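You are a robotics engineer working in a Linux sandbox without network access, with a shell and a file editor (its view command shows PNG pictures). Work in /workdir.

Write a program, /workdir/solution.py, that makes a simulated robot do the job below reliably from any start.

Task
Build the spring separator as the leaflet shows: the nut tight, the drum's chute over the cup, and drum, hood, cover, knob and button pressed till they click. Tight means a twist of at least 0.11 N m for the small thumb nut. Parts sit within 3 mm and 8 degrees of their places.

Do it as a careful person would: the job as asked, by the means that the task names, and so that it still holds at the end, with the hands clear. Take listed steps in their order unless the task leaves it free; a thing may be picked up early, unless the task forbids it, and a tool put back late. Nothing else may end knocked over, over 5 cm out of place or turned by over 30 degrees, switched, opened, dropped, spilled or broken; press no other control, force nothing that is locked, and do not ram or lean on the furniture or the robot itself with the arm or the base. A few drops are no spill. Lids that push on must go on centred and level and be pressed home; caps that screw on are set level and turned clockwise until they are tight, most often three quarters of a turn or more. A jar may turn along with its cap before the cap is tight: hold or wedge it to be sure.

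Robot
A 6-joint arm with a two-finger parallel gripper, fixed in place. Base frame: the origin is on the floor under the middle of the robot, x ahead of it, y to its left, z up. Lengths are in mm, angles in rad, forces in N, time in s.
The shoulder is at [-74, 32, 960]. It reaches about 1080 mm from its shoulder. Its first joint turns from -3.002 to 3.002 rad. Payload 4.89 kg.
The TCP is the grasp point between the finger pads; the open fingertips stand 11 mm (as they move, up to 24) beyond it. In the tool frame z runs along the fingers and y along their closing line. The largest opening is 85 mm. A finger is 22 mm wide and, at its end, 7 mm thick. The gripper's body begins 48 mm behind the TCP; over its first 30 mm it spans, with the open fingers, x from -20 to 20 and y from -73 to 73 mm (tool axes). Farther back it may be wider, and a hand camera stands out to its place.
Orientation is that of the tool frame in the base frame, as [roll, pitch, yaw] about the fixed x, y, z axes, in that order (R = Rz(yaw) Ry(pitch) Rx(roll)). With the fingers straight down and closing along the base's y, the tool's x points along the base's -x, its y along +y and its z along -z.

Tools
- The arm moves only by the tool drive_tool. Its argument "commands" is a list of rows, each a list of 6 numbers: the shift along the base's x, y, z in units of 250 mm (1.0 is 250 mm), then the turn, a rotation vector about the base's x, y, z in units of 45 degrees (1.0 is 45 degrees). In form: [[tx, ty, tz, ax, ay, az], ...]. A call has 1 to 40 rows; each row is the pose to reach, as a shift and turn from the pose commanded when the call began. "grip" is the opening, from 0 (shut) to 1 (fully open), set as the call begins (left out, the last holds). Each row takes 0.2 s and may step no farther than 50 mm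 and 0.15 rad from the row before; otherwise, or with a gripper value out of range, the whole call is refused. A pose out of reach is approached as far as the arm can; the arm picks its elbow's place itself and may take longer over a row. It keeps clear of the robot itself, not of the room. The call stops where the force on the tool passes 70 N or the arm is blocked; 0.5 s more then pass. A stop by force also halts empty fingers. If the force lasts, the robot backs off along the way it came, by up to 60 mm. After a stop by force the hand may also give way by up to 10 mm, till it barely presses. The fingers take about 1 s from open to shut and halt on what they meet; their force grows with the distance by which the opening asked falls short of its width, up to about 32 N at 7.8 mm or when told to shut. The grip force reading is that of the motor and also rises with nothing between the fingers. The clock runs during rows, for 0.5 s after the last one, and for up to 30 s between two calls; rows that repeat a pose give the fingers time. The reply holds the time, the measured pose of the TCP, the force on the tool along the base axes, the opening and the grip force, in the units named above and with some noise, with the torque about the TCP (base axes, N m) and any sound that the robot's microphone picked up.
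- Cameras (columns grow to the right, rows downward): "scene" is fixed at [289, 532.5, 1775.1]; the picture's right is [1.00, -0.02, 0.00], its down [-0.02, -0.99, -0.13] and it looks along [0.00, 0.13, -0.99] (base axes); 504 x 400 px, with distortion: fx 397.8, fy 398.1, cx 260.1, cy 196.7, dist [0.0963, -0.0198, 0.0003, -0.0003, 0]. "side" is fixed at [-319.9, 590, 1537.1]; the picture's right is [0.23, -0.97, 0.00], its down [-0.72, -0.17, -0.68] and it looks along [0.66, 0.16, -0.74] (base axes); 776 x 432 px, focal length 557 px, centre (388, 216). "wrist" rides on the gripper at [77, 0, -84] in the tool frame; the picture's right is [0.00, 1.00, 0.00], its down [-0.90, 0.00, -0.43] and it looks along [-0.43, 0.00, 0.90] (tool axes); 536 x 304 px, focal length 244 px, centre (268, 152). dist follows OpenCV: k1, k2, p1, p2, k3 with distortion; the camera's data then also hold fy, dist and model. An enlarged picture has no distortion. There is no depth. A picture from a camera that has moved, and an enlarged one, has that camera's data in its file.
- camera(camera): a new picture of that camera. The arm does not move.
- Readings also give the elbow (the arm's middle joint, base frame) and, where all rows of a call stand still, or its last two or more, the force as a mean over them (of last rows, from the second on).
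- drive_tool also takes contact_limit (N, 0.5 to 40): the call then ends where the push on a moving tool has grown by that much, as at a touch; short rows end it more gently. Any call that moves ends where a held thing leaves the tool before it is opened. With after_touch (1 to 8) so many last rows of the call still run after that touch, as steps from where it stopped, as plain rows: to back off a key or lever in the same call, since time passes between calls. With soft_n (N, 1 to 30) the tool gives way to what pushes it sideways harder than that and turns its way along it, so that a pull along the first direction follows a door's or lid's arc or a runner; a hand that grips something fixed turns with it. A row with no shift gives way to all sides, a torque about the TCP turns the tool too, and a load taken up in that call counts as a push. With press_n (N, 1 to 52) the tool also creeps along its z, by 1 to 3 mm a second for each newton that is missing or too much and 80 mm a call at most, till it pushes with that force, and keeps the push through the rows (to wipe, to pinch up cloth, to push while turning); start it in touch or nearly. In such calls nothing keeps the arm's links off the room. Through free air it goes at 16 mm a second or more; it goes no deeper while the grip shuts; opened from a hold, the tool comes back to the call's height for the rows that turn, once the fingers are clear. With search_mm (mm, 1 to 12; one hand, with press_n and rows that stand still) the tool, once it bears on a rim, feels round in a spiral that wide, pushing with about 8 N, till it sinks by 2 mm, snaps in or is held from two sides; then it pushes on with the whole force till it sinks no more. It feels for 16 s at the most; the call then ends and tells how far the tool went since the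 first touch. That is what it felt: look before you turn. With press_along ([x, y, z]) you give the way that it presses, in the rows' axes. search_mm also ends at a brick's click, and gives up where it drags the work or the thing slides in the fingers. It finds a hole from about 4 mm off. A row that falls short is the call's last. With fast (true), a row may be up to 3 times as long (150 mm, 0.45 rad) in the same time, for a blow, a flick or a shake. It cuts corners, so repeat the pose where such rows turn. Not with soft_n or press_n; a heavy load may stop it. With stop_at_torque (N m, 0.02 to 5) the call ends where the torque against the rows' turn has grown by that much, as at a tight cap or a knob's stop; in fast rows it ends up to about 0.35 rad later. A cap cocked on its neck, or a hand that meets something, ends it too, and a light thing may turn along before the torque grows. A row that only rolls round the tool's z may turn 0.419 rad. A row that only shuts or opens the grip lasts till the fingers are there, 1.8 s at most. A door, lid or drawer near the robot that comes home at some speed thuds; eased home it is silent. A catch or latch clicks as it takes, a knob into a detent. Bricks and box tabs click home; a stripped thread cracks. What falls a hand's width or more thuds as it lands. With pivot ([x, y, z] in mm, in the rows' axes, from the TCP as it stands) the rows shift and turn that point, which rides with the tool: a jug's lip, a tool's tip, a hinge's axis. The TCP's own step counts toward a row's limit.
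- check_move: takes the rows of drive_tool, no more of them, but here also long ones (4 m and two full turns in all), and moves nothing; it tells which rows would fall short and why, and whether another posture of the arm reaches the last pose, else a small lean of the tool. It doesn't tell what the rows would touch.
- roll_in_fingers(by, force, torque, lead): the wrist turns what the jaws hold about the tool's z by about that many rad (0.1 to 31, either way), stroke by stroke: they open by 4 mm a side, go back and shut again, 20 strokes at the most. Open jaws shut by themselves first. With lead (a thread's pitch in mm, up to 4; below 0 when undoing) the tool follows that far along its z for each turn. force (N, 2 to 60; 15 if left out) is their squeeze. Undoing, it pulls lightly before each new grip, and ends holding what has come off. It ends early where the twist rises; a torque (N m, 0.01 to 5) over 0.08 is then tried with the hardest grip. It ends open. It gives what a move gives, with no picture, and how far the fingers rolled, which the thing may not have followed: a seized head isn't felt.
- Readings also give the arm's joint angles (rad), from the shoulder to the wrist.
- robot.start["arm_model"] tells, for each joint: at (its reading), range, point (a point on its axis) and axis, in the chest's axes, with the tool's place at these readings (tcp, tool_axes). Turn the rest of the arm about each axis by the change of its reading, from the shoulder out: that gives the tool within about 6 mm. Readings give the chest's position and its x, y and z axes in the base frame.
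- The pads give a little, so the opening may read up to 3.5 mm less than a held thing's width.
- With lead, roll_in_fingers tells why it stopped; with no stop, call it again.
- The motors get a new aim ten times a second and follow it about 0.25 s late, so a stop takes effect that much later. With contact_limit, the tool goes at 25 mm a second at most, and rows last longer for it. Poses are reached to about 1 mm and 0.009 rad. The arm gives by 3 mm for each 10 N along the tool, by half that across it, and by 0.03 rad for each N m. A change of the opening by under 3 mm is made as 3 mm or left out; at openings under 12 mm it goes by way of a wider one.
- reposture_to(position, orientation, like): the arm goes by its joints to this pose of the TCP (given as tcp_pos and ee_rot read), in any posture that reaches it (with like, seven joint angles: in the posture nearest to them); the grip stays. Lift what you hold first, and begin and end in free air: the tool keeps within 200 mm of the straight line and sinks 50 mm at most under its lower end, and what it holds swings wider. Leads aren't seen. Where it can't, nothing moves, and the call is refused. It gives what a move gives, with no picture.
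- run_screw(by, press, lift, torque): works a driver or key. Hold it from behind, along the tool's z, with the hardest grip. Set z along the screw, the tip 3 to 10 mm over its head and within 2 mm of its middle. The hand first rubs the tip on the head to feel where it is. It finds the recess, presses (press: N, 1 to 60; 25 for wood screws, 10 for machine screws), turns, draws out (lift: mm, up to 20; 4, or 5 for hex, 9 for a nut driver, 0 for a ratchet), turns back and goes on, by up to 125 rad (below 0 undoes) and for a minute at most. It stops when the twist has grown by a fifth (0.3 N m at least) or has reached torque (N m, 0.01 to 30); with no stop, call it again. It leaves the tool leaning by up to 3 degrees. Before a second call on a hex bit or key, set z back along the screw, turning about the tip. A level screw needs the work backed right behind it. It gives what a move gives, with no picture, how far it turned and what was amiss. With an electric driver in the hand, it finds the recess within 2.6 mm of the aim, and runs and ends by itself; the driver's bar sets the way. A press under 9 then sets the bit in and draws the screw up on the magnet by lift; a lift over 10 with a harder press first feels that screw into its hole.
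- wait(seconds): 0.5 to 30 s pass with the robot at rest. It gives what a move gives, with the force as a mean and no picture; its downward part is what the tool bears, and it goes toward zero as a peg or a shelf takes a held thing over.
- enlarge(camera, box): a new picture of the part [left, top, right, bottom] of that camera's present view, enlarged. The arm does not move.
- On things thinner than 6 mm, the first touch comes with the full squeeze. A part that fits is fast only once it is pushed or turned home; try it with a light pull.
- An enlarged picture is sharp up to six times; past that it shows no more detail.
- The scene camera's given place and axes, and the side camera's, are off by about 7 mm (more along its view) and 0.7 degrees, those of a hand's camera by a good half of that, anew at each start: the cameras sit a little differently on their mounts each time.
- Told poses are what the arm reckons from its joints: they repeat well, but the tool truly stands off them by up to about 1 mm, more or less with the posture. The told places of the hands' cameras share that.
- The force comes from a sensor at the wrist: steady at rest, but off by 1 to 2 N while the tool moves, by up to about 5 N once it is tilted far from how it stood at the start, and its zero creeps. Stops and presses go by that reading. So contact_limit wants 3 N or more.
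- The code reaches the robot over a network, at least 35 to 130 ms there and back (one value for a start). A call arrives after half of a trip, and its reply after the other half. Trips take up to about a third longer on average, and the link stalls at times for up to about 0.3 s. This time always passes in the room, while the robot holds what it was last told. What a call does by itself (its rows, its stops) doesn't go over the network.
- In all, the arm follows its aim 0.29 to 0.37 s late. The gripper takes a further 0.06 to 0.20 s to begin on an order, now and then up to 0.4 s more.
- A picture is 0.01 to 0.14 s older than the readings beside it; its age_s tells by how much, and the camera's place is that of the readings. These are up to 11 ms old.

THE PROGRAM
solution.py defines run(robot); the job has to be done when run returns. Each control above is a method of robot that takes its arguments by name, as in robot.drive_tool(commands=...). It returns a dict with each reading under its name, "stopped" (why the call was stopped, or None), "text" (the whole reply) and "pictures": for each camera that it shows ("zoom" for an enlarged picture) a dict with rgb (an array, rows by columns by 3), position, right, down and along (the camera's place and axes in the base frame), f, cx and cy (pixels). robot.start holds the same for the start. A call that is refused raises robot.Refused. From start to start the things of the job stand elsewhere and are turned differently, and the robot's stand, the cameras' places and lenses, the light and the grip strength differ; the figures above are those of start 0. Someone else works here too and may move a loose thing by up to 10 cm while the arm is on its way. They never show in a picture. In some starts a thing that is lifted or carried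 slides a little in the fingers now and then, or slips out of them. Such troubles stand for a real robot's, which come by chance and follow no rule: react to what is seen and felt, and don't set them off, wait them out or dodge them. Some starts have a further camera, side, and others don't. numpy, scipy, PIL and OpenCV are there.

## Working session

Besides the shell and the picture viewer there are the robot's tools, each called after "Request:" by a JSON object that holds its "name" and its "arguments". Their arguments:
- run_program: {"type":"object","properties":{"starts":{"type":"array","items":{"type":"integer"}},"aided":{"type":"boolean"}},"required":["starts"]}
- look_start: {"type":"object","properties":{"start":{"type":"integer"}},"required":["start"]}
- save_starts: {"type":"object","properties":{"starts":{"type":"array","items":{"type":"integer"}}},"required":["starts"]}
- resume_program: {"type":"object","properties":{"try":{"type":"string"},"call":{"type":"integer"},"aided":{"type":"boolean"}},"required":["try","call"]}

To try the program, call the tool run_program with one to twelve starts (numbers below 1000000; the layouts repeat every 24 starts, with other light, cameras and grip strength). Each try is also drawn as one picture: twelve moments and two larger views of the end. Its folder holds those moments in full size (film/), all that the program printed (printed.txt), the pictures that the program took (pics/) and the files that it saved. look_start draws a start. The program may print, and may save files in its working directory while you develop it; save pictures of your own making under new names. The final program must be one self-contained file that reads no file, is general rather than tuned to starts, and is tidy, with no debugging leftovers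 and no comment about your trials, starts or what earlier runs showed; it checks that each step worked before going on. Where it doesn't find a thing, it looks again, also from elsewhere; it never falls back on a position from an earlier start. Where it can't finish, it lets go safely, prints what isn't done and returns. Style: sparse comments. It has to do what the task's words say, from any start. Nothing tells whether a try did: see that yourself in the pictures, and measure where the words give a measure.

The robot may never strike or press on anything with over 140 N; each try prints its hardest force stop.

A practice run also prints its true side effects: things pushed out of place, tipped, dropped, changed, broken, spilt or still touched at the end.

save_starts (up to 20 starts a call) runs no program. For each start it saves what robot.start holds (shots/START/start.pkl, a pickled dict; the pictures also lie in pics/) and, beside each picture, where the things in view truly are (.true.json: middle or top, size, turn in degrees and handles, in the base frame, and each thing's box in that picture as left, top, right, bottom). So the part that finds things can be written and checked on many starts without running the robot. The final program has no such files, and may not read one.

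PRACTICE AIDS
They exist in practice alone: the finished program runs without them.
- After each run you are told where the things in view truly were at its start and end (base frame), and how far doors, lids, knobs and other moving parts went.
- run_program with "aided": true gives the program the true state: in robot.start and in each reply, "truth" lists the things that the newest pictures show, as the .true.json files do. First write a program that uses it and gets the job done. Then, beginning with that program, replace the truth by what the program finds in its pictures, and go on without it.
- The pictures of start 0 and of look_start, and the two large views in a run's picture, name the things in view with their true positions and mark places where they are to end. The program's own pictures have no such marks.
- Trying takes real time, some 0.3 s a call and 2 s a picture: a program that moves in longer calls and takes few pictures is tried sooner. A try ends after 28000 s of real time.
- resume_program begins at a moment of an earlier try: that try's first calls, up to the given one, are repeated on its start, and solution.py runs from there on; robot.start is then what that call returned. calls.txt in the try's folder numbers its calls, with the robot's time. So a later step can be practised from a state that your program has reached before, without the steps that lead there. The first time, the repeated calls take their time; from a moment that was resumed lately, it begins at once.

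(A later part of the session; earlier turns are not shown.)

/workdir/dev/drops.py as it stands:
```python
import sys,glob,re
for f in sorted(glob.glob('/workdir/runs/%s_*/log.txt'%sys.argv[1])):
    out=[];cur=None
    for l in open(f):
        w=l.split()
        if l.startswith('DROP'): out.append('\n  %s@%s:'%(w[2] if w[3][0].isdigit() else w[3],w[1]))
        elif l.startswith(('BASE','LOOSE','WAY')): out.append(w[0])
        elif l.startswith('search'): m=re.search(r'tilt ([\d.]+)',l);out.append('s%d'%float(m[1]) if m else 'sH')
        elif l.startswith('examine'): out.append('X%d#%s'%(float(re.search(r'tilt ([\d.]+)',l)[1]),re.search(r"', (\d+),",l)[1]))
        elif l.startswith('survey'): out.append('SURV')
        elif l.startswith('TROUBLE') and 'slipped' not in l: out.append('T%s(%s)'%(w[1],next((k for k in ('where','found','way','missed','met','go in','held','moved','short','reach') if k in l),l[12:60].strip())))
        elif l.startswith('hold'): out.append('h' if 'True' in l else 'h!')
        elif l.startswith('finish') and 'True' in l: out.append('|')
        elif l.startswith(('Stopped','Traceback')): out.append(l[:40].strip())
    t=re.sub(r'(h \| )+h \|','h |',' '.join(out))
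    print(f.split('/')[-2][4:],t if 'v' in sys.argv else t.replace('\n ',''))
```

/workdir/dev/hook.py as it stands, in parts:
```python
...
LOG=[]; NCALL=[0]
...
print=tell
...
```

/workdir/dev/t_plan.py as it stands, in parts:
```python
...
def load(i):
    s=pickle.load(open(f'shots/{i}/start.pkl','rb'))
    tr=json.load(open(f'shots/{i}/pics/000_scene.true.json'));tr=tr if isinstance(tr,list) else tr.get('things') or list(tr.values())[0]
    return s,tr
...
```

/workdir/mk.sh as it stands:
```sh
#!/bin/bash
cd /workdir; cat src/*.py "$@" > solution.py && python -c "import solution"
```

```bash
cd /workdir && python dev/drops.py 021 | cut -c1-700; grep -n "TROUBLE\|^lower\|^DROP\|next_move\|^search\|^examine" runs/021_start484/log.txt | sed -n 1,200p | awk -F: '$1>330' | cut -c1-170 | head -70
```

```text
start481 SURV h |  rotor@55: s0 h h T104(where) s0 h h |  nut@161: s180 X179#174 h h h h h | h  battery@286: s90 h h h | h h |  cup@473: s0 X169#487 h h h | h  drum@570: s90 X89#585 h h |  ring@644: s0 X26#658 h h |  hood@708: s0 X0#722 h |  hopper@765: s0 h |
start482 SURV h |  rotor@55: s0 h h |  nut@115: s0 X0#129 h LOOSE | h |  battery@199: s0 X7#212 T214(where) SURV s90 h h | h h |  cup@368: s0 h | h h  drum@443: s0 X87#461 T461(where) SURV s90 h h h |  ring@548: s0 X13#563 h h | T606(where) s0  hood@624: s0 X0#638 h |  hopper@681: s0 X135#700 T700(where) SURV s63 h h |
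start484 SURV  disc@34: s180 X1#50 h | s180 h h |  nut@139: s180 h h h |  battery@216: s90 s90 h h h |  battery@305: s90 h h s0 h |  button@398: s0 X0#414 h | h h  cover@506: s0 X138#525 T525(where) s0 X151#534 T534(where) SURV s0 X128#563 T563(where) s0 X60#573 T573(where) s0 X156#602 T602(where) s0 X147#612 T612(where) s0 T619(where) s0 X22#624 T628(where) T634(found) s0 X126#651 T651(where) s0 T654(where) SURV s90 X111#670 T674(where) s0 X112#692 T692(where) s0 X105#701 T701(where) s0 X110#728 h X112#752 T758(cover stopped in row 7: the force on the tool ch) Stopped: stopped in row 7: the force on
start486 SURV h |  nut@76: SURV s0 T97(where) s90 h h h |  knob@242: s0 h | h h h |  cup@345: s90 h T376(where) s90 h h | h h  drum@464: s0 X60#475 T479(where) s0 T481(where) SURV s0 X98#505 T509(where) s0 T511(where) s90 T529(where) s0 X139#538 T540(where) s0 X141#553 T555(where) s0 X150#561 T565(where) s0 X37#575 T579(where) T584(found) s0 X96#598 T598(where) SURV s0 X132#626 T626(where) s0 T628(where) s90 T645(where) s0 X17#653 T655(where) Stopped: the drum is not where it should
start488 SURV  disc@34: s0 X44#48 h h |  rotor@98: s0 X30#113 h h |  battery@191: s90 h h | T239(where) s0 X115#251 T253(where) SURV s90 h BASE h |  button@321: SURV T381(found) SURV T439(found) SURV T497(found) SURV T555(found) Stopped: the button was not found. Not d
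start504 SURV  disc@34: s0 X10#48 h h |  rotor@98: s180 h h h | h h |  battery@210: s90 h h h |  button@308: s0 X0#323 T326(where) SURV s0 h |  knob@378: s0 X82#394 T396(where) s90 h h h | h h h |  cup@527: s90 X88#544 h h s180 h h h | h h h |
start508 SURV  disc@34: s0 X1#52 h |  rotor@87: s180 X23#101 h h |  battery@175: s90 h h h |  battery@248: s90 h h |  button@310: s90 X88#326 h h h | T394(where) s0  knob@412: s0 X54#428 T430(where) SURV s180 h h h | h h  cover@540: s0 X0#561 h | h h h |  ring@684: s0 h |  hopper@756: s63 T773(met) h h h |
348:next_move ('rear battery', True, 1.3, 26, 'lean', 0, 0, 'q6', array([-0.28,  0.08]), array([283.42, 779.68])) cpu 0.1
354:next_move ('rear battery', True, 1.3, 26, 'lean', 0, 0, 'q6', array([-0.28,  0.08]), array([283.42, 779.68])) cpu 0.1
382:lower ('rear battery', False, array([ 3.06, 20.79])) cpu 0.1
400:lower ('rear battery', True, array([0.44, 0.8 ])) cpu 0.1
406:next_move ('front battery', True, 1.5, 26, 'lean', 0, 0, 'q6', array([ 0.69, -0.46]), array([283.38, 746.99])) cpu 0.1
411:next_move ('front battery', True, 1.5, 26, 'lean', 0, 0, 'q6', array([ 0.69, -0.46]), array([283.38, 746.99])) cpu 0.1
423:DROP 305 front battery 13/14 [119.  14. 105.]
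425:TROUBLE 306 front battery the front battery slipped in the fingers
431:search ('front battery', '[339.45 758.26 752.4 ] yaw 0.2 tilt 90.0') cpu 7.2
432:next_move ('front battery', False, 2.0, 26, 'lean', 0, 0, 'q6', array([ 1.02, -1.03]), array([ 44.12, 609.37])) cpu 1.1
438:next_move ('front battery', False, 2.1, 26, 'lean', 0, 0, 'q6', array([1.03, 1.76]), array([ 48.43, 616.88])) cpu 1.0
454:next_move ('front battery', False, 1.3, 26, 'lean', 45, 45, 'q6', array([-0.97,  1.35]), array([204.92, 605.38])) cpu 0.6
461:next_move ('front battery', False, 1.3, 26, 'lean', 45, 45, 'q6', array([-0.97,  1.35]), array([204.92, 605.38])) cpu 0.6
485:next_move ('front battery', True, 1.8, 26, 'lean', 0, 0, 'q6', array([-0.28,  2.51]), array([283.33, 746.96])) cpu 0.2
491:next_move ('front battery', True, 1.8, 26, 'lean', 0, 0, 'q6', array([-0.28,  2.51]), array([283.33, 746.96])) cpu 0.2
501:TROUBLE 357 front battery the front battery slipped in the fingers
504:search ('front battery', '[234.64 643.5  739.38] yaw 0.0 tilt 0.0') cpu 5.5
505:next_move ('front battery', True, 2.2, 26, 'lean', 0, 0, 'q6', array([-0.47, -0.81]), array([283.33, 746.96])) cpu 0.2
511:next_move ('front battery', True, 2.2, 26, 'lean', 0, 0, 'q6', array([-0.47, -0.81]), array([283.33, 746.96])) cpu 0.2
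530:lower ('front battery', True, array([0.33, 1.98])) cpu 0.1
536:next_move ('button', True, 1.7, 17, 'lean', 0, 0, 'q6', array([-0.59, -0.25]), array([233.09, 702.48])) cpu 0.2
541:next_move ('button', True, 1.7, 17, 'lean', 0, 0, 'q6', array([-0.59, -0.25]), array([233.09, 702.48])) cpu 0.2
553:DROP 398 button 10/10 [ 30. -31. 105.]
555:TROUBLE 399 button the button slipped in the fingers
561:search ('button', '[235.08 714.16 780.89] yaw 0.0 tilt 0.0') cpu 0.6
562:next_move ('button', True, 6.2, 17, 'lean', 8, 8, 'q6', array([-0.62, -0.62]), array([233.38, 702.61])) cpu 0.3
570:examine ('button', 414, '[235.05 713.95 781.64] yaw 4.3 tilt 0.4', array([235.06, 713.99, 788.94])) cpu 1.8
573:next_move ('button', True, 6.0, 17, 'lean', 16, 16, 'q6', array([-0.72, -0.45]), array([233.38, 702.61])) cpu 0.4
592:lower ('button', True, array([0.56, 1.72])) cpu 0.0
600:next_move ('knob', True, 1.5, 22, 'lean', 0, 0, 'q6', array([-0.59, -0.32]), array([283.6 , 703.94])) cpu 0.2
605:next_move ('knob', True, 1.5, 22, 'lean', 0, 0, 'q6', array([-0.59, -0.32]), array([283.6 , 703.94])) cpu 0.2
624:lower ('knob', True, array([0.06, 1.38])) cpu 0.1
632:next_move ('cover', False, 3.1, 74.0, 'lean', 12, 12, 'q6', array([0.02, 0.02]), array([ 20.48, 599.65])) cpu 0.5
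637:next_move ('cover', False, 3.1, 74.0, 'lean', 12, 12, 'q6', array([0.02, 0.03]), array([ 20.37, 599.67])) cpu 0.5
653:next_move ('cover', False, 2.0, 74.0, 'lean', 38, 52, 'q6', array([0.02, 2.26]), array([ 25.4, 626.2])) cpu 0.3
658:next_move ('cover', False, 2.0, 74.0, 'lean', 38, 52, 'q6', array([0.01, 2.26]), array([ 25.4, 626.2])) cpu 0.2
674:next_move ('cover', True, 1.1, 42, 'lean', 0, 0, 'q6', array([ 0.19, -0.45]), array([283.83, 764.21])) cpu 0.1
679:next_move ('cover', True, 1.1, 42, 'lean', 0, 0, 'q6', array([ 0.19, -0.45]), array([283.83, 764.21])) cpu 0.1
691:DROP 506 cover 11/12 [ 79.  30. 121.]
693:TROUBLE 507 cover the cover slipped in the fingers
699:search ('cover', '[276.62 773.77 834.93] yaw 0.0 tilt 0.0') cpu 2.2
700:next_move ('cover', True, 1.5, 74, 'lean', 0, 0, 'q6', array([1.13, 1.12]), array([283.58, 763.38])) cpu 0.1
709:examine ('cover', 525, '[266.   804.8  892.22] yaw 21.3 tilt 138.7', array([278.7 , 792.29, 871.94])) cpu 8.2
712:TROUBLE 525 cover the cover is not where it should be
714:search ('cover', '[281.62 821.27 814.93] yaw 0.0 tilt 0.0') cpu 0.0
715:next_move ('cover', True, 2.0, 42, 'lean', 0, 0, 'q6', array([-0.42,  2.69]), array([283.58, 763.38])) cpu 0.1
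723:examine ('cover', 534, '[277.67 816.5  859.55] yaw -169.5 tilt 151.2', array([279.84, 803.68, 835.89])) cpu 6.3
726:TROUBLE 534 cover the cover is not where it should be
740:search ('cover', '[264.79 775.37 834.93] yaw 0.0 tilt 0.0') cpu 47.3
741:next_move ('cover', True, 1.7, 74, 'lean', 0, 0, 'q6', array([-2.  ,  1.12]), array([283.2 , 763.44])) cpu 0.1
749:examine ('cover', 563, '[263.8  806.1  887.42] yaw 22.3 tilt 128.8', array([277.74, 790.35, 870.49])) cpu 6.3
752:TROUBLE 563 cover the cover is not where it should be
754:search ('cover', '[252.29 807.87 794.93] yaw 0.0 tilt 0.0') cpu 0.0
755:next_move ('cover', True, 2.8, 74, 'lean', 0, 0, 'q6', array([1.18, 1.12]), array([283.2 , 763.44])) cpu 0.1
764:examine ('cover', 573, '[290.13 823.77 821.34] yaw 27.4 tilt 60.1', array([269.47, 812.76, 834.79])) cpu 8.7
767:TROUBLE 573 cover the cover is not where it should be
773:search ('cover', '[269.56 850.49 794.93] yaw 0.0 tilt 0.0') cpu 43.5
774:next_move ('cover', True, 2.4, 42, 'lean', 0, 0, 'q6', array([-0.4 ,  2.69]), array([283.2 , 763.44])) cpu 0.1
782:examine ('cover', 602, '[259.22 867.16 830.54] yaw -20.1 tilt 156.9', array([268.77, 862.6 , 805.7 ])) cpu 5.9
785:TROUBLE 602 cover the cover is not where it should be
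787:search ('cover', '[262.06 802.99 852.93] yaw 0.0 tilt 0.0') cpu 0.0
788:next_move ('cover', True, 1.5, 74, 'lean', 0, 0, 'q6', array([1.16, 1.12]), array([283.2 , 763.44])) cpu 0.1
797:examine ('cover', 612, '[264.3  811.45 897.61] yaw 13.2 tilt 147.0', array([277.88, 805.77, 874.98])) cpu 5.5
800:TROUBLE 612 cover the cover is not where it should be
802:search ('cover', '[332.23 776.81 852.93] yaw 0.0 tilt 0.0') cpu 0.4
803:next_move ('cover', True, 1.5, 74, 'lean', 0, 0, 'q6', array([1.07, 1.12]), array([283.2 , 763.44])) cpu 0.1
808:TROUBLE 619 cover the cover is not where it should be
809:search ('cover', '[317.23 814.31 814.93] yaw 0.0 tilt 0.0') cpu 0.0
810:next_move ('cover', True, 2.0, 74, 'lean', 0, 0, 'q6', array([1.11, 1.12]), array([283.2 , 763.44])) cpu 0.1
819:examine ('cover', 624, '[289.89 779.99 799.5 ] yaw 10.2 tilt 22.4', array([288.05, 790.12, 824.46])) cpu 6.6
```

View /workdir/runs/021_start484/film.png

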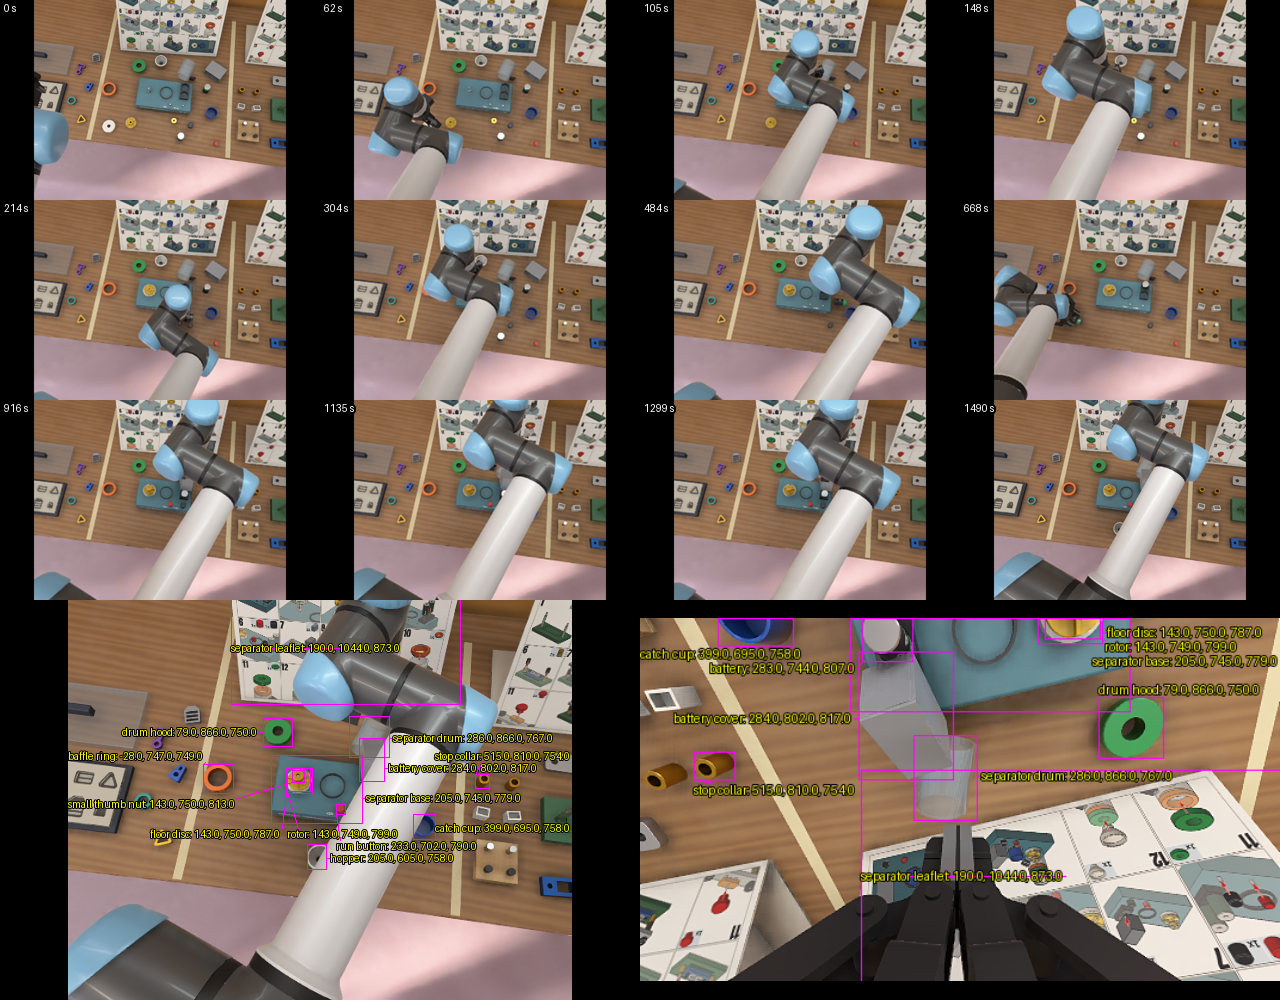

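```bash
cd /workdir && ./mk.sh dev/hook.py && cat dev/stat.py && cat > dev/verify.py <<'E'
import sys,re
print('paste-free check is done from the tool reply')
E
rm dev/verify.py; ls runs/021_start504; cat runs/021_start504/printed.txt | head
```

```text
import sys,glob,re
for d in sorted(glob.glob('/workdir/runs/%s_*'%sys.argv[1])):
    L=open(d+'/log.txt').read().splitlines();out=[]
    for l in L:
        m=re.match(r"finish \('([\w ]+)', (\w+), array\(\[(.*)\]\), '(.*)'\)",l)
        if m and (m[1] in('button','knob','cover','drum','hood','nut') or m[2]!='True'):
            out.append('%s%s:%s%s'%(m[1],'' if m[2]=='True' else '!',m[3].split(',')[2].strip(),'*' if 'snap' in m[4] else ''))
    tw=[l for l in L if 'rose to the torque' in l]
    heard=[l.split('heard: ')[1][:40]+'@'+l.split()[0] for l in L if 'heard: ' in l and '#' in l[:4] and 'snap' not in l.split('heard: ')[1]]
    F=max(max(abs(float(x)) for x in m[1].split(',')) for l in L if (m:=re.search(r' F \[(.*?)\]',l)))
    print(d[-8:],' '.join(out),'| M',re.search(r' M \[.*?\]',tw[-1])[0] if tw else None,'Fmax',F,heard)
LOG.pkl
calls.txt
film
film.png
log.txt
pics
printed.txt
solution.py
real 1191 s, 780 calls
```

Request:
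{"name": "run_program", "arguments": {"starts": [2400,2401,2402,2403,2404,2405,2406,2407,2408,2409,2410,2411]}}

```text
start 2400: the program ran to its end; ended at 738 s after 421 calls; force stops 0; side effects: none; picture: runs/022_start2400/film.png
truly, at the start (base frame, mm): separator base middle [305.0, 745.0, 779.0], turned 0.0 degrees; floor disc middle [178.0, 612.0, 745.0], turned -18.0 degrees; rotor middle [274.0, 613.0, 747.0], turned -82.0 degrees; catch cup middle [392.0, 584.0, 758.0], turned -103.0 degrees; baffle ring middle [140.0, 734.0, 749.0], turned -178.0 degrees; hopper middle [211.0, 864.0, 758.0], turned -46.0 degrees; battery middle [509.0, 765.0, 765.0], turned -135.0 degrees; battery middle [513.0, 655.0, 765.0], turned 78.0 degrees; small thumb nut middle [460.0, 755.0, 747.0], turned 171.0 degrees; separator drum middle [74.0, 822.0, 765.0], turned -179.0 degrees; drum hood middle [87.0, 612.0, 750.0], turned 87.0 degrees; battery cover middle [487.0, 872.0, 761.0], turned 46.0 degrees; speed knob middle [464.0, 648.0, 749.0], turned -137.0 degrees; run button middle [303.0, 891.0, 747.0], turned -19.0 degrees; triangle ring middle [-13.0, 612.0, 745.0], turned 20.0 degrees; round ring middle [-68.0, 680.0, 745.0], turned 0.0 degrees
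truly, at the end (base frame, mm): separator base middle [305.0, 745.0, 779.0], turned 0.0 degrees; floor disc middle [243.0, 751.0, 787.0], turned -38.0 degrees; rotor middle [243.0, 751.0, 799.0], turned -90.0 degrees; catch cup middle [310.0, 750.0, 800.0], turned 177.0 degrees; baffle ring middle [242.0, 749.0, 855.0], turned -69.0 degrees; hopper middle [243.0, 750.0, 883.0], turned -35.0 degrees; battery middle [383.0, 779.0, 807.0], turned -125.0 degrees; battery middle [383.0, 747.0, 807.0], turned 157.0 degrees; small thumb nut middle [243.0, 750.0, 813.0], turned -160.0 degrees; separator drum middle [255.0, 750.0, 818.0], turned 0.0 degrees; drum hood middle [243.0, 750.0, 866.0], turned 47.0 degrees; battery cover middle [383.0, 763.0, 809.0], turned 0.0 degrees; speed knob middle [383.0, 703.0, 791.0], turned -57.0 degrees; run button middle [333.0, 702.0, 790.0], turned 11.0 degrees; separator leaflet middle [219.0, 1057.0, 873.0], turned -7.0 degrees; wedge cord lock middle [-12.0, 750.0, 746.0], turned -25.0 degrees
real 1058 s, 421 calls

start 2401: the program ran to its end; ended at 766 s after 412 calls; force stops 0; side effects: none; picture: runs/022_start2401/film.png
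truly, at the start (base frame, mm): separator base middle [328.0, 806.0, 779.0], turned -8.0 degrees; floor disc middle [169.0, 652.0, 745.0], turned 4.0 degrees; rotor middle [153.0, 759.0, 747.0], turned 1.0 degrees; catch cup middle [468.0, 683.0, 758.0], turned -109.0 degrees; baffle ring middle [64.0, 781.0, 749.0], turned 13.0 degrees; hopper middle [244.0, 944.0, 758.0], turned 27.0 degrees; battery middle [476.0, 901.0, 765.0], turned 166.0 degrees; battery middle [334.0, 664.0, 765.0], turned -150.0 degrees; small thumb nut middle [545.0, 613.0, 747.0], turned 58.0 degrees; separator drum middle [129.0, 889.0, 765.0], turned 13.0 degrees; drum hood middle [96.0, 632.0, 750.0], turned -177.0 degrees; battery cover middle [356.0, 935.0, 761.0], turned -83.0 degrees; speed knob middle [340.0, 610.0, 749.0], turned -171.0 degrees; run button middle [245.0, 679.0, 747.0], turned 61.0 degrees
truly, at the end (base frame, mm): separator base middle [328.0, 805.0, 779.0], turned -9.0 degrees; floor disc middle [268.0, 819.0, 787.0], turned -25.0 degrees; rotor middle [267.0, 820.0, 799.0], turned 81.0 degrees; catch cup middle [335.0, 809.0, 800.0], turned 133.0 degrees; baffle ring middle [267.0, 819.0, 855.0], turned -35.0 degrees; hopper middle [267.0, 819.0, 883.0], turned 38.0 degrees; battery middle [405.0, 795.0, 807.0], turned 154.0 degrees; battery middle [410.0, 827.0, 807.0], turned -158.0 degrees; small thumb nut middle [267.0, 819.0, 813.0], turned -106.0 degrees; separator drum middle [279.0, 818.0, 818.0], turned -9.0 degrees; drum hood middle [267.0, 819.0, 866.0], turned -175.0 degrees; battery cover middle [408.0, 811.0, 809.0], turned 171.0 degrees; speed knob middle [399.0, 752.0, 791.0], turned 171.0 degrees; run button middle [349.0, 759.0, 790.0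], turned 72.0 degrees; separator leaflet middle [242.0, 1104.0, 873.0], turned 0.0 degrees; wedge cord lock middle [-12.0, 800.0, 746.0], turned -25.0 degrees
real 1042 s, 412 calls

start 2402: the program ran to its end; ended at 634 s after 383 calls; force stops 0; side effects: none; picture: runs/022_start2402/film.png
truly, at the start (base frame, mm): separator base middle [550.0, 514.0, 779.0], turned -46.0 degrees; floor disc middle [332.0, 482.0, 745.0], turned -50.0 degrees; rotor middle [434.0, 390.0, 747.0], turned -114.0 degrees; catch cup middle [712.0, 542.0, 758.0], turned 159.0 degrees; baffle ring middle [405.0, 627.0, 749.0], turned -31.0 degrees; hopper middle [569.0, 659.0, 758.0], turned 47.0 degrees; battery middle [785.0, 463.0, 765.0], turned -177.0 degrees; battery middle [453.0, 468.0, 765.0], turned 85.0 degrees; small thumb nut middle [489.0, 317.0, 747.0], turned -17.0 degrees; separator drum middle [469.0, 714.0, 765.0], turned 110.0 degrees; drum hood middle [268.0, 586.0, 750.0], turned -47.0 degrees; battery cover middle [703.0, 386.0, 761.0], turned -76.0 degrees; speed knob middle [382.0, 525.0, 749.0], turned -169.0 degrees; run button middle [664.0, 578.0, 747.0], turned -127.0 degrees; locating pin middle [670.0, 212.0, 764.0], turned -45.0 degrees; locating pin middle [700.0, 183.0, 764.0], turned -45.0 degrees
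truly, at the end (base frame, mm): separator base middle [550.0, 514.0, 779.0], turned -46.0 degrees; floor disc middle [512.0, 562.0, 787.0], turned -116.0 degrees; rotor middle [511.0, 562.0, 799.0], turned -137.0 degrees; catch cup middle [558.0, 513.0, 800.0], turned -98.0 degrees; baffle ring middle [511.0, 562.0, 855.0], turned 32.0 degrees; hopper middle [511.0, 562.0, 883.0], turned 81.0 degrees; battery middle [628.0, 480.0, 807.0], turned -163.0 degrees; battery middle [605.0, 458.0, 807.0], turned 89.0 degrees; small thumb nut middle [511.0, 562.0, 813.0], turned 17.0 degrees; separator drum middle [519.0, 554.0, 818.0], turned -47.0 degrees; drum hood middle [511.0, 562.0, 866.0], turned -83.0 degrees; battery cover middle [617.0, 470.0, 809.0], turned -47.0 degrees; speed knob middle [573.0, 428.0, 791.0], turned -165.0 degrees; run button middle [538.0, 464.0, 790.0], turned -44.0 degrees; separator leaflet middle [761.0, 744.0, 873.0], turned -54.0 degrees; wedge cord lock middle [309.0, 751.0, 746.0], turned -70.0 degrees
real 949 s, 383 calls

start 2403: the program ran to its end; ended at 689 s after 400 calls; force stops 0; side effects: none; picture: runs/022_start2403/film.png
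truly, at the start (base frame, mm): separator base middle [205.0, 745.0, 779.0], turned 0.0 degrees; floor disc middle [240.0, 859.0, 745.0], turned 131.0 degrees; rotor middle [75.0, 593.0, 747.0], turned 61.0 degrees; catch cup middle [443.0, 647.0, 758.0], turned 75.0 degrees; baffle ring middle [16.0, 692.0, 749.0], turned -108.0 degrees; hopper middle [124.0, 880.0, 758.0], turned 6.0 degrees; battery middle [301.0, 620.0, 765.0], turned -111.0 degrees; battery middle [399.0, 578.0, 765.0], turned -3.0 degrees; small thumb nut middle [190.0, 645.0, 747.0], turned 117.0 degrees; separator drum middle [-5.0, 795.0, 765.0], turned -157.0 degrees; drum hood middle [-14.0, 604.0, 750.0], turned 175.0 degrees; battery cover middle [396.0, 808.0, 761.0], turned -78.0 degrees; speed knob middle [185.0, 577.0, 749.0], turned -163.0 degrees; run button middle [254.0, 592.0, 747.0], turned -143.0 degrees; triangle ring middle [-113.0, 612.0, 745.0], turned 20.0 degrees; round ring middle [-168.0, 680.0, 745.0], turned 0.0 degrees
truly, at the end (base frame, mm): separator base middle [225.0, 722.0, 779.0], turned 0.0 degrees; floor disc middle [163.0, 728.0, 787.0], turned 61.0 degrees; rotor middle [163.0, 727.0, 799.0], turned 90.0 degrees; catch cup middle [230.0, 727.0, 800.0], turned 45.0 degrees; baffle ring middle [163.0, 727.0, 855.0], turned -88.0 degrees; hopper middle [162.0, 728.0, 883.0], turned 16.0 degrees; battery middle [303.0, 756.0, 807.0], turned -101.0 degrees; battery middle [303.0, 723.0, 807.0], turned 27.0 degrees; small thumb nut middle [163.0, 727.0, 813.0], turned 76.0 degrees; separator drum middle [174.0, 727.0, 818.0], turned -1.0 degrees; drum hood middle [163.0, 727.0, 866.0], turned -175.0 degrees; battery cover middle [303.0, 739.0, 809.0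], turned 180.0 degrees; speed knob middle [302.0, 679.0, 791.0], turned -173.0 degrees; run button middle [252.0, 678.0, 790.0], turned -123.0 degrees; separator leaflet middle [106.0, 1032.0, 873.0], turned -1.0 degrees; wedge cord lock middle [-112.0, 750.0, 746.0], turned -25.0 degrees
real 988 s, 400 calls

start 2404: the program ran to its end; ended at 94 s after 44 calls; force stops 0; side effects: none; picture: runs/022_start2404/film.png
truly, at the start (base frame, mm): separator base middle [205.0, 745.0, 779.0], turned 0.0 degrees; floor disc middle [1.0, 595.0, 745.0], turned 162.0 degrees; rotor middle [85.0, 620.0, 747.0], turned 40.0 degrees; catch cup middle [399.0, 695.0, 758.0], turned -149.0 degrees; baffle ring middle [-28.0, 747.0, 749.0], turned -20.0 degrees; hopper middle [171.0, 893.0, 758.0], turned 180.0 degrees; battery middle [373.0, 796.0, 765.0], turned -163.0 degrees; battery middle [287.0, 585.0, 765.0], turned -176.0 degrees; small thumb nut middle [255.0, 648.0, 747.0], turned -81.0 degrees; separator drum middle [291.0, 863.0, 765.0], turned -19.0 degrees; drum hood middle [79.0, 866.0, 750.0], turned -102.0 degrees; battery cover middle [403.0, 878.0, 761.0], turned -121.0 degrees; speed knob middle [323.0, 638.0, 749.0], turned 61.0 degrees; run button middle [428.0, 580.0, 747.0], turned 86.0 degrees
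truly, at the end (base frame, mm): separator base middle [205.0, 745.0, 779.0], turned 0.0 degrees; floor disc middle [1.0, 595.0, 745.0], turned 162.0 degrees; rotor middle [85.0, 620.0, 747.0], turned 40.0 degrees; catch cup middle [399.0, 695.0, 758.0], turned -149.0 degrees; baffle ring middle [-28.0, 747.0, 749.0], turned -20.0 degrees; hopper middle [171.0, 893.0, 758.0], turned 180.0 degrees; battery middle [373.0, 796.0, 765.0], turned -163.0 degrees; battery middle [287.0, 585.0, 765.0], turned -176.0 degrees; small thumb nut middle [255.0, 648.0, 747.0], turned -81.0 degrees; separator drum middle [291.0, 863.0, 765.0], turned -19.0 degrees; drum hood middle [79.0, 866.0, 750.0], turned -102.0 degrees; battery cover middle [403.0, 878.0, 761.0], turned -121.0 degrees; speed knob middle [323.0, 638.0, 749.0], turned 61.0 degrees; run button middle [428.0, 580.0, 747.0], turned 86.0 degrees; separator leaflet middle [190.0, 1044.0, 873.0], turned 3.0 degrees; lock nest middle [515.0, 740.0, 753.0], turned -7.0 degrees
Stopped: the base was not found. Not done: disc, rotor, nut, rear battery, front battery, button, knob, cover, cup, drum, ring, hood, hopper.
real 99 s, 44 calls

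start 2405: the program ran to its end; ended at 689 s after 404 calls; force stops 0; side effects: none; picture: runs/022_start2405/film.png
truly, at the start (base frame, mm): separator base middle [484.0, 468.0, 779.0], turned -37.0 degrees; floor disc middle [337.0, 427.0, 745.0], turned -63.0 degrees; rotor middle [302.0, 557.0, 747.0], turned -112.0 degrees; catch cup middle [688.0, 441.0, 758.0], turned -146.0 degrees; baffle ring middle [544.0, 619.0, 749.0], turned 171.0 degrees; hopper middle [646.0, 507.0, 758.0], turned 51.0 degrees; battery middle [727.0, 318.0, 765.0], turned -154.0 degrees; battery middle [479.0, 307.0, 765.0], turned -33.0 degrees; small thumb nut middle [577.0, 275.0, 747.0], turned -90.0 degrees; separator drum middle [458.0, 715.0, 765.0], turned 49.0 degrees; drum hood middle [403.0, 340.0, 750.0], turned 72.0 degrees; battery cover middle [815.0, 396.0, 761.0], turned 30.0 degrees; speed knob middle [766.0, 466.0, 749.0], turned 69.0 degrees; run button middle [699.0, 532.0, 747.0], turned 81.0 degrees; triangle ring middle [211.0, 583.0, 745.0], turned -25.0 degrees; round ring middle [221.0, 670.0, 745.0], turned -45.0 degrees
truly, at the end (base frame, mm): separator base middle [484.0, 468.0, 779.0], turned -37.0 degrees; floor disc middle [438.0, 509.0, 787.0], turned -141.0 degrees; rotor middle [437.0, 509.0, 799.0], turned -37.0 degrees; catch cup middle [492.0, 468.0, 800.0], turned -134.0 degrees; baffle ring middle [437.0, 510.0, 855.0], turned -147.0 degrees; hopper middle [438.0, 509.0, 883.0], turned 15.0 degrees; battery middle [547.0, 423.0, 807.0], turned -120.0 degrees; battery middle [567.0, 449.0, 807.0], turned -8.0 degrees; small thumb nut middle [438.0, 509.0, 813.0], turned -53.0 degrees; separator drum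 middle [447.0, 502.0, 818.0], turned -37.0 degrees; drum hood middle [438.0, 509.0, 866.0], turned 156.0 degrees; battery cover middle [557.0, 435.0, 809.0], turned -37.0 degrees; speed knob middle [521.0, 387.0, 791.0], turned 142.0 degrees; run button middle [481.0, 417.0, 790.0], turned 114.0 degrees; wedge cord lock middle [310.0, 680.0, 746.0], turned -70.0 degrees; triangle ring middle [211.0, 583.0, 745.0], turned -25.0 degrees
real 1024 s, 404 calls

start 2406: the program ran to its end; ended at 692 s after 398 calls; force stops 0; side effects: none; picture: runs/022_start2406/film.png
truly, at the start (base frame, mm): separator base middle [611.0, 443.0, 779.0], turned -47.0 degrees; floor disc middle [388.0, 424.0, 745.0], turned -45.0 degrees; rotor middle [482.0, 340.0, 747.0], turned 165.0 degrees; catch cup middle [731.0, 241.0, 758.0], turned 153.0 degrees; baffle ring middle [450.0, 585.0, 749.0], turned -38.0 degrees; hopper middle [653.0, 584.0, 758.0], turned -45.0 degrees; battery middle [737.0, 529.0, 765.0], turned -144.0 degrees; battery middle [604.0, 282.0, 765.0], turned -93.0 degrees; small thumb nut middle [610.0, 208.0, 747.0], turned -86.0 degrees; separator drum middle [533.0, 657.0, 765.0], turned 138.0 degrees; drum hood middle [375.0, 542.0, 750.0], turned 147.0 degrees; battery cover middle [789.0, 375.0, 761.0], turned -12.0 degrees; speed knob middle [466.0, 442.0, 749.0], turned 114.0 degrees; run button middle [731.0, 329.0, 747.0], turned 46.0 degrees; triangle ring middle [282.0, 583.0, 745.0], turned -25.0 degrees; round ring middle [291.0, 670.0, 745.0], turned -45.0 degrees
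truly, at the end (base frame, mm): separator base middle [611.0, 443.0, 779.0], turned -47.0 degrees; floor disc middle [573.0, 491.0, 787.0], turned -102.0 degrees; rotor middle [573.0, 491.0, 799.0], turned 133.0 degrees; catch cup middle [619.0, 441.0, 800.0], turned 116.0 degrees; baffle ring middle [572.0, 492.0, 855.0], turned -15.0 degrees; hopper middle [572.0, 492.0, 883.0], turned -22.0 degrees; battery middle [665.0, 387.0, 807.0], turned -102.0 degrees; battery middle [689.0, 409.0, 807.0], turned -100.0 degrees; small thumb nut middle [573.0, 491.0, 813.0], turned -141.0 degrees; separator drum middle [581.0, 483.0, 818.0], turned -47.0 degrees; drum hood middle [573.0, 491.0, 866.0], turned -129.0 degrees; battery cover middle [677.0, 398.0, 809.0], turned 132.0 degrees; speed knob middle [633.0, 357.0, 791.0], turned 90.0 degrees; run button middle [599.0, 393.0, 790.0], turned 89.0 degrees; separator leaflet middle [828.0, 677.0, 873.0], turned -45.0 degrees; wedge cord lock middle [380.0, 680.0, 746.0], turned -70.0 degrees
real 1010 s, 398 calls

start 2407: the program ran to its end; ended at 682 s after 407 calls; force stops 0; side effects: none; picture: runs/022_start2407/film.png
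truly, at the start (base frame, mm): separator base middle [324.0, 860.0, 779.0], turned -91.0 degrees; floor disc middle [152.0, 622.0, 745.0], turned -63.0 degrees; rotor middle [259.0, 671.0, 747.0], turned -3.0 degrees; catch cup middle [509.0, 645.0, 758.0], turned 177.0 degrees; baffle ring middle [100.0, 738.0, 749.0], turned 30.0 degrees; hopper middle [201.0, 789.0, 758.0], turned 148.0 degrees; battery middle [213.0, 909.0, 765.0], turned -95.0 degrees; battery middle [432.0, 821.0, 765.0], turned 37.0 degrees; small thumb nut middle [417.0, 703.0, 747.0], turned -112.0 degrees; separator drum middle [73.0, 900.0, 765.0], turned 139.0 degrees; drum hood middle [63.0, 640.0, 750.0], turned 23.0 degrees; battery cover middle [514.0, 878.0, 761.0], turned 114.0 degrees; speed knob middle [441.0, 627.0, 749.0], turned 153.0 degrees; run button middle [346.0, 650.0, 747.0], turned -131.0 degrees; triangle ring middle [-13.0, 662.0, 745.0], turned 20.0 degrees; round ring middle [-68.0, 730.0, 745.0], turned 0.0 degrees
truly, at the end (base frame, mm): separator base middle [317.0, 829.0, 779.0], turned -91.0 degrees; floor disc middle [323.0, 890.0, 787.0], turned -85.0 degrees; rotor middle [323.0, 890.0, 799.0], turned -1.0 degrees; catch cup middle [322.0, 823.0, 800.0], turned -175.0 degrees; baffle ring middle [323.0, 891.0, 855.0], turned 48.0 degrees; hopper middle [323.0, 891.0, 883.0], turned -134.0 degrees; battery middle [316.0, 751.0, 807.0], turned -137.0 degrees; battery middle [349.0, 750.0, 807.0], turned 105.0 degrees; small thumb nut middle [323.0, 891.0, 813.0], turned -61.0 degrees; separator drum middle [323.0, 879.0, 818.0], turned -92.0 degrees; drum hood middle [323.0, 891.0, 866.0], turned -9.0 degrees; battery cover middle [333.0, 751.0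, 809.0], turned 88.0 degrees; speed knob middle [273.0, 752.0, 791.0], turned 111.0 degrees; run button middle [273.0, 802.0, 790.0], turned 167.0 degrees; separator leaflet middle [240.0, 1108.0, 873.0], turned -3.0 degrees; stop collar middle [615.0, 860.0, 754.0], turned 0.0 degrees
real 1037 s, 407 calls

start 2408: the program ran to its end; ended at 641 s after 372 calls; force stops 0; side effects: none; picture: runs/022_start2408/film.png
truly, at the start (base frame, mm): separator base middle [198.0, 689.0, 779.0], turned -3.0 degrees; floor disc middle [86.0, 529.0, 745.0], turned 11.0 degrees; rotor middle [270.0, 539.0, 747.0], turned -32.0 degrees; catch cup middle [350.0, 538.0, 758.0], turned -27.0 degrees; baffle ring middle [-17.0, 665.0, 749.0], turned 88.0 degrees; hopper middle [111.0, 803.0, 758.0], turned -13.0 degrees; battery middle [418.0, 570.0, 765.0], turned 98.0 degrees; battery middle [409.0, 721.0, 765.0], turned 100.0 degrees; small thumb nut middle [130.0, 591.0, 747.0], turned 19.0 degrees; separator drum middle [9.0, 825.0, 776.0], turned -47.0 degrees; drum hood middle [-12.0, 560.0, 750.0], turned 34.0 degrees; battery cover middle [347.0, 827.0, 761.0], turned 108.0 degrees; speed knob middle [472.0, 532.0, 749.0], turned -172.0 degrees; run button middle [407.0, 671.0, 747.0], turned 70.0 degrees
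truly, at the end (base frame, mm): separator base middle [198.0, 689.0, 779.0], turned -3.0 degrees; floor disc middle [137.0, 697.0, 787.0], turned -71.0 degrees; rotor middle [137.0, 697.0, 799.0], turned -3.0 degrees; catch cup middle [205.0, 693.0, 800.0], turned -109.0 degrees; baffle ring middle [137.0, 697.0, 855.0], turned 56.0 degrees; hopper middle [137.0, 696.0, 883.0], turned -6.0 degrees; battery middle [276.0, 686.0, 807.0], turned 175.0 degrees; battery middle [278.0, 719.0, 807.0], turned 156.0 degrees; small thumb nut middle [137.0, 697.0, 813.0], turned -16.0 degrees; separator drum middle [148.0, 696.0, 818.0], turned -4.0 degrees; drum hood middle [137.0, 697.0, 866.0], turned 42.0 degrees; battery cover middle [277.0, 703.0, 809.0], turned -3.0 degrees; speed knob middle [274.0, 643.0, 791.0], turned -165.0 degrees; run button middle [224.0, 644.0, 790.0], turned 107.0 degrees; wedge cord lock middle [-112.0, 700.0, 746.0], turned -25.0 degrees; separator leaflet middle [196.0, 1035.0, 873.0], turned -7.0 degrees
real 922 s, 372 calls

start 2409: the program ran to its end; ended at 791 s after 438 calls; force stops 0; side effects: none; picture: runs/022_start2409/film.png
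truly, at the start (base frame, mm): separator base middle [130.0, 673.0, 779.0], turned -6.0 degrees; floor disc middle [278.0, 545.0, 745.0], turned -133.0 degrees; rotor middle [166.0, 554.0, 747.0], turned 33.0 degrees; catch cup middle [372.0, 533.0, 758.0], turned -107.0 degrees; baffle ring middle [-88.0, 696.0, 749.0], turned 29.0 degrees; hopper middle [55.0, 826.0, 758.0], turned 73.0 degrees; battery middle [147.0, 812.0, 765.0], turned 13.0 degrees; battery middle [368.0, 735.0, 765.0], turned -92.0 degrees; small thumb nut middle [294.0, 699.0, 747.0], turned -53.0 degrees; separator drum middle [236.0, 811.0, 765.0], turned -106.0 degrees; drum hood middle [-70.0, 555.0, 750.0], turned 148.0 degrees; battery cover middle [369.0, 931.0, 761.0], turned 115.0 degrees; speed knob middle [320.0, 776.0, 749.0], turned -95.0 degrees; run button middle [287.0, 618.0, 747.0], turned -36.0 degrees; locating pin middle [474.0, 574.0, 764.0], turned 0.0 degrees; locating pin middle [516.0, 574.0, 764.0], turned 0.0 degrees
truly, at the end (base frame, mm): separator base middle [130.0, 672.0, 779.0], turned -6.0 degrees; floor disc middle [69.0, 683.0, 787.0], turned 132.0 degrees; rotor middle [69.0, 683.0, 799.0], turned -6.0 degrees; catch cup middle [136.0, 677.0, 800.0], turned -42.0 degrees; baffle ring middle [69.0, 683.0, 855.0], turned -17.0 degrees; hopper middle [69.0, 683.0, 883.0], turned 107.0 degrees; battery middle [210.0, 699.0, 807.0], turned 97.0 degrees; battery middle [208.0, 666.0, 807.0], turned -127.0 degrees; small thumb nut middle [69.0, 683.0, 813.0], turned -7.0 degrees; separator drum middle [81.0, 682.0, 818.0], turned -6.0 degrees; drum hood middle [69.0, 683.0, 866.0], turned 172.0 degrees; battery cover middle [209.0, 682.0, 809.0],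 turned -6.0 degrees; speed knob middle [203.0, 623.0, 791.0], turned -11.0 degrees; run button middle [154.0, 626.0, 790.0], turned 58.0 degrees; wedge cord lock middle [-162.0, 700.0, 746.0], turned -25.0 degrees; separator leaflet middle [76.0, 998.0, 873.0], turned 2.0 degrees
real 1140 s, 438 calls

start 2410: the program ran to its end; ended at 652 s after 386 calls; force stops 0; side effects: none; picture: runs/022_start2410/film.png
truly, at the start (base frame, mm): separator base middle [260.0, 761.0, 779.0], turned -5.0 degrees; floor disc middle [101.0, 588.0, 745.0], turned 31.0 degrees; rotor middle [291.0, 647.0, 747.0], turned -98.0 degrees; catch cup middle [378.0, 643.0, 758.0], turned 21.0 degrees; baffle ring middle [198.0, 593.0, 749.0], turned 92.0 degrees; hopper middle [108.0, 908.0, 758.0], turned -16.0 degrees; battery middle [440.0, 842.0, 765.0], turned 3.0 degrees; battery middle [444.0, 636.0, 765.0], turned -20.0 degrees; small thumb nut middle [24.0, 695.0, 747.0], turned -28.0 degrees; separator drum middle [78.0, 800.0, 765.0], turned -18.0 degrees; drum hood middle [13.0, 591.0, 750.0], turned 88.0 degrees; battery cover middle [467.0, 724.0, 761.0], turned -168.0 degrees; speed knob middle [218.0, 902.0, 749.0], turned 118.0 degrees; run button middle [205.0, 653.0, 747.0], turned -5.0 degrees; locating pin middle [574.0, 624.0, 764.0], turned 0.0 degrees; punch middle [574.0, 666.0, 767.0], turned 0.0 degrees
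truly, at the end (base frame, mm): separator base middle [260.0, 761.0, 779.0], turned -5.0 degrees; floor disc middle [199.0, 771.0, 787.0], turned -74.0 degrees; rotor middle [198.0, 771.0, 799.0], turned -95.0 degrees; catch cup middle [266.0, 766.0, 800.0], turned -84.0 degrees; baffle ring middle [199.0, 771.0, 855.0], turned 97.0 degrees; hopper middle [198.0, 772.0, 883.0], turned -22.0 degrees; battery middle [340.0, 788.0, 807.0], turned 28.0 degrees; battery middle [338.0, 756.0, 807.0], turned 35.0 degrees; small thumb nut middle [199.0, 772.0, 813.0], turned -64.0 degrees; separator drum middle [210.0, 770.0, 818.0], turned -6.0 degrees; drum hood middle [199.0, 772.0, 866.0], turned 53.0 degrees; battery cover middle [339.0, 772.0, 809.0], turned -5.0 degrees; speed knob middle [334.0, 712.0, 791.0], turned 83.0 degrees; run button middle [284.0, 716.0, 790.0], turned 10.0 degrees; separator leaflet middle [263.0, 1078.0, 873.0], turned 3.0 degrees; wedge cord lock middle [-62.0, 750.0, 746.0], turned -25.0 degrees
real 994 s, 386 calls

start 2411: the program ran to its end; ended at 705 s after 404 calls; force stops 0; side effects: none; picture: runs/022_start2411/film.png
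truly, at the start (base frame, mm): separator base middle [331.0, 710.0, 779.0], turned 2.0 degrees; floor disc middle [169.0, 542.0, 745.0], turned -8.0 degrees; rotor middle [324.0, 852.0, 747.0], turned -118.0 degrees; catch cup middle [549.0, 552.0, 758.0], turned 150.0 degrees; baffle ring middle [135.0, 668.0, 749.0], turned -129.0 degrees; hopper middle [1.0, 766.0, 758.0], turned -100.0 degrees; battery middle [432.0, 846.0, 765.0], turned -18.0 degrees; battery middle [455.0, 566.0, 765.0], turned -154.0 degrees; small thumb nut middle [552.0, 834.0, 747.0], turned 142.0 degrees; separator drum middle [101.0, 800.0, 765.0], turned -103.0 degrees; drum hood middle [65.0, 566.0, 750.0], turned 34.0 degrees; battery cover middle [511.0, 671.0, 761.0], turned -88.0 degrees; speed knob middle [243.0, 855.0, 749.0], turned -50.0 degrees; run button middle [355.0, 570.0, 747.0], turned 64.0 degrees
truly, at the end (base frame, mm): separator base middle [331.0, 710.0, 779.0], turned 2.0 degrees; floor disc middle [269.0, 713.0, 787.0], turned -96.0 degrees; rotor middle [269.0, 713.0, 799.0], turned -88.0 degrees; catch cup middle [336.0, 715.0, 800.0], turned 102.0 degrees; baffle ring middle [269.0, 713.0, 855.0], turned -157.0 degrees; hopper middle [269.0, 712.0, 883.0], turned -158.0 degrees; battery middle [409.0, 715.0, 807.0], turned 29.0 degrees; battery middle [407.0, 746.0, 807.0], turned -95.0 degrees; small thumb nut middle [269.0, 713.0, 813.0], turned 137.0 degrees; separator drum middle [281.0, 713.0, 818.0], turned 2.0 degrees; drum hood middle [269.0, 713.0, 866.0], turned 10.0 degrees; battery cover middle [408.0, 730.0, 809.0], turned -178.0 degrees; speed knob middle [410.0, 670.0, 791.0], turned -38.0 degrees; run button middle [360.0, 668.0,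 790.0], turned 66.0 degrees; separator leaflet middle [272.0, 1037.0, 873.0], turned -8.0 degrees; wedge cord lock middle [-12.0, 700.0, 746.0], turned -25.0 degrees
real 1050 s, 404 calls
```

```bash
cd /workdir && python dev/stat.py 022 2>&1 | cut -c1-330; python dev/drops.py 022 | cut -c1-200; grep -v "^  #" runs/022_start2404/log.txt | cut -c1-160 | head -30; grep -n "slide_base\|find_base\|calibrate" runs/022_start2403/log.txt | cut -c1-200; python - <<'E'
import pickle
L=pickle.load(open('/workdir/runs/022_start2404/LOG.pkl','rb'));print([(d['n'],d['who'][-1]) for d in L])
E
```

```text
tart2400 nut:0.3 button:0.04* knob:0.06* cover:0.69* drum:1.23* hood:1.2* | M  M [-0.07, 0.05, 0.0] Fmax 26.0 []
tart2401 nut:0.19 button:-0.02* knob:0.01* cover:0.63* drum:0.84* hood:0.27* | M  M [-0.01, -0.09, 0.01] Fmax 25.0 []
tart2402 nut:0.35 button:0.12* knob:0.26* cover:0.86* drum:1.04* hood:0.24* | M  M [0.09, -0.09, 0.01] Fmax 26.5 []
tart2403 nut:0.28 button:0.04* knob:0.15* cover:0.77* drum:0.75* hood:0.07* | M  M [0.04, -0.01, -0.03] Fmax 24.6 []
tart2404  | M None Fmax 1.0 []
tart2405 nut:0.38 button:0.21* knob:0.43* cover:0.81* drum:1.29* hood:1.16* | M  M [-0.05, 0.06, -0.01] Fmax 26.2 []
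tart2406 nut:0.31 button:0.03* knob:0.15* cover:0.7* drum:1.* hood:0.95* | M  M [0.05, 0.12, -0.02] Fmax 24.7 []
tart2407 nut:0.46 button:0.13* knob:0.58* cover:1.64* drum:0.88* hood:1.09* | M  M [-0.05, 0.03, 0.01] Fmax 24.6 []
tart2408 nut:-0.07 button:0.26* knob:0.14* cover:1.04* drum:0.77* hood:-0.16* | M  M [0.1, 0.05, -0.02] Fmax 24.8 []
tart2409 nut:0.52 button:0.1* knob:0.13* cover:0.71* drum:0.93* hood:0.64* | M  M [0.03, 0.03, -0.01] Fmax 26.4 []
tart2410 nut:0.13 button:0.14* knob:0.31* cover:0.95* drum:0.85* hood:0.31* | M  M [0.01, -0.03, -0.02] Fmax 24.4 []
tart2411 nut:0.35 button:-0.01* knob:0.16* cover:0.62* drum:1.41* hood:1.44* | M  M [0.0, -0.01, 0.0] Fmax 26.3 []
start2400 SURV h | s90 X90#205 h h h | h h h |
start2401 SURV h | h h | h h h h | h h |
start2402 SURV h | h h | h h h |
start2403 SURV h h | h h h | h h h |
start2404 Stopped: the base was not found. Not don
start2405 SURV h | T97(where) s0 h | h h | h! s0 h |
start2406 SURV h | h h h | h h h |
start2407 SURV h | h h | h h h |
start2408 SURV h | T93(where) s0 X90#105 T107(where) s0 h | h h |
start2409 SURV h | s90 T203(where) SURV s90 h h h | h h h |
start2410 SURV h | h h h | h h |
start2411 SURV h | h h | h h h | h h |
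  @2 scene_base base support 0.96 [215.32 760.71 756.96] yaw -0.3 tilt 0.0
  @10 calibrate ? support 0.54 [216.75 760.76 926.74] yaw 149.8 tilt 179.9
  @4 calibrate base support 0.94 [204.87 744.49 740.46] yaw 0.5 tilt 0.0
  @6 calibrate base support 0.97 [204.87 744.49 740.46] yaw 0.5 tilt 0.0
  @9 calibrate base support 0.93 [204.87 744.49 740.46] yaw 0.5 tilt 0.0
  @13 scene_base base support 0.96 [215.37 760.91 756.56] yaw -0.2 tilt 0.0
  @21 calibrate ? support 0.65 [217.1  760.59 926.14] yaw 149.9 tilt 179.7
  @15 calibrate base support 0.92 [204.93 744.79 740.88] yaw 0.5 tilt 0.0
  @17 calibrate base support 0.97 [204.93 744.79 740.88] yaw 0.5 tilt 0.0
  @20 calibrate base support 0.94 [204.93 744.79 740.88] yaw 0.5 tilt 0.0
  @24 scene_base base support 0.96 [215.37 760.92 756.53] yaw -0.2 tilt 0.0
  @32 calibrate ? support 0.55 [217.19 760.75 926.05] yaw 149.7 tilt 179.9
  @26 calibrate base support 0.92 [204.88 744.64 740.64] yaw 0.5 tilt 0.0
  @28 calibrate base support 0.97 [204.88 744.64 740.64] yaw 0.5 tilt 0.0
  @31 calibrate base support 0.94 [204.88 744.64 740.64] yaw 0.5 tilt 0.0
  @35 scene_base base support 0.95 [215.37 760.92 756.53] yaw -0.2 tilt 0.0
  @43 calibrate ? support 0.61 [216.96 761.02 926.34] yaw 149.7 tilt 179.8
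  @37 calibrate base support 0.92 [205.12 744.71 740.64] yaw 0.5 tilt 0.0
  @39 calibrate base support 0.97 [205.12 744.71 740.64] yaw 0.5 tilt 0.0
  @42 calibrate base support 0.93 [205.12 744.71 740.64] yaw 0.5 tilt 0.0
Stopped: the base was not found. Not done: disc, rotor, nut, rear battery, front battery, button, knob, cover, cup, drum, ring, hood, hopper.
real 99 s, 44 calls
6:  @10 calibrate ? support 0.93 [200.91 737.77 911.08] yaw 150.5 tilt 179.9
7:  @4 calibrate base support 0.96 [204.27 744.67 738.94] yaw 0.2 tilt 0.0
8:  @6 calibrate base support 0.96 [204.27 744.67 738.94] yaw 0.2 tilt 0.0
9:  @9 calibrate base support 0.91 [204.27 744.67 738.94] yaw 0.2 tilt 0.0
10:calibrate (array([ 73.08,  -3.11, -79.93]), '[204.27 744.67 738.94] yaw 0.2 tilt 0.0') cpu 7.0
[(1, 'scene_base'), (2, 'scene_base'), (4, 'calibrate'), (6, 'calibrate'), (9, 'calibrate'), (10, 'calibrate'), (12, 'scene_base'), (13, 'scene_base'), (15, 'calibrate'), (17, 'calibrate'), (20, 'calibrate'), (21, 'calibrate'), (23, 'scene_base'), (24, 'scene_base'), (26, 'calibrate'), (28, 'calibrate'), (31, 'calibrate'), (32, 'calibrate'), (34, 'scene_base'), (35, 'scene_base'), (37, 'calibrate'), (39, 'calibrate'), (42, 'calibrate'), (43, 'calibrate')]
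```

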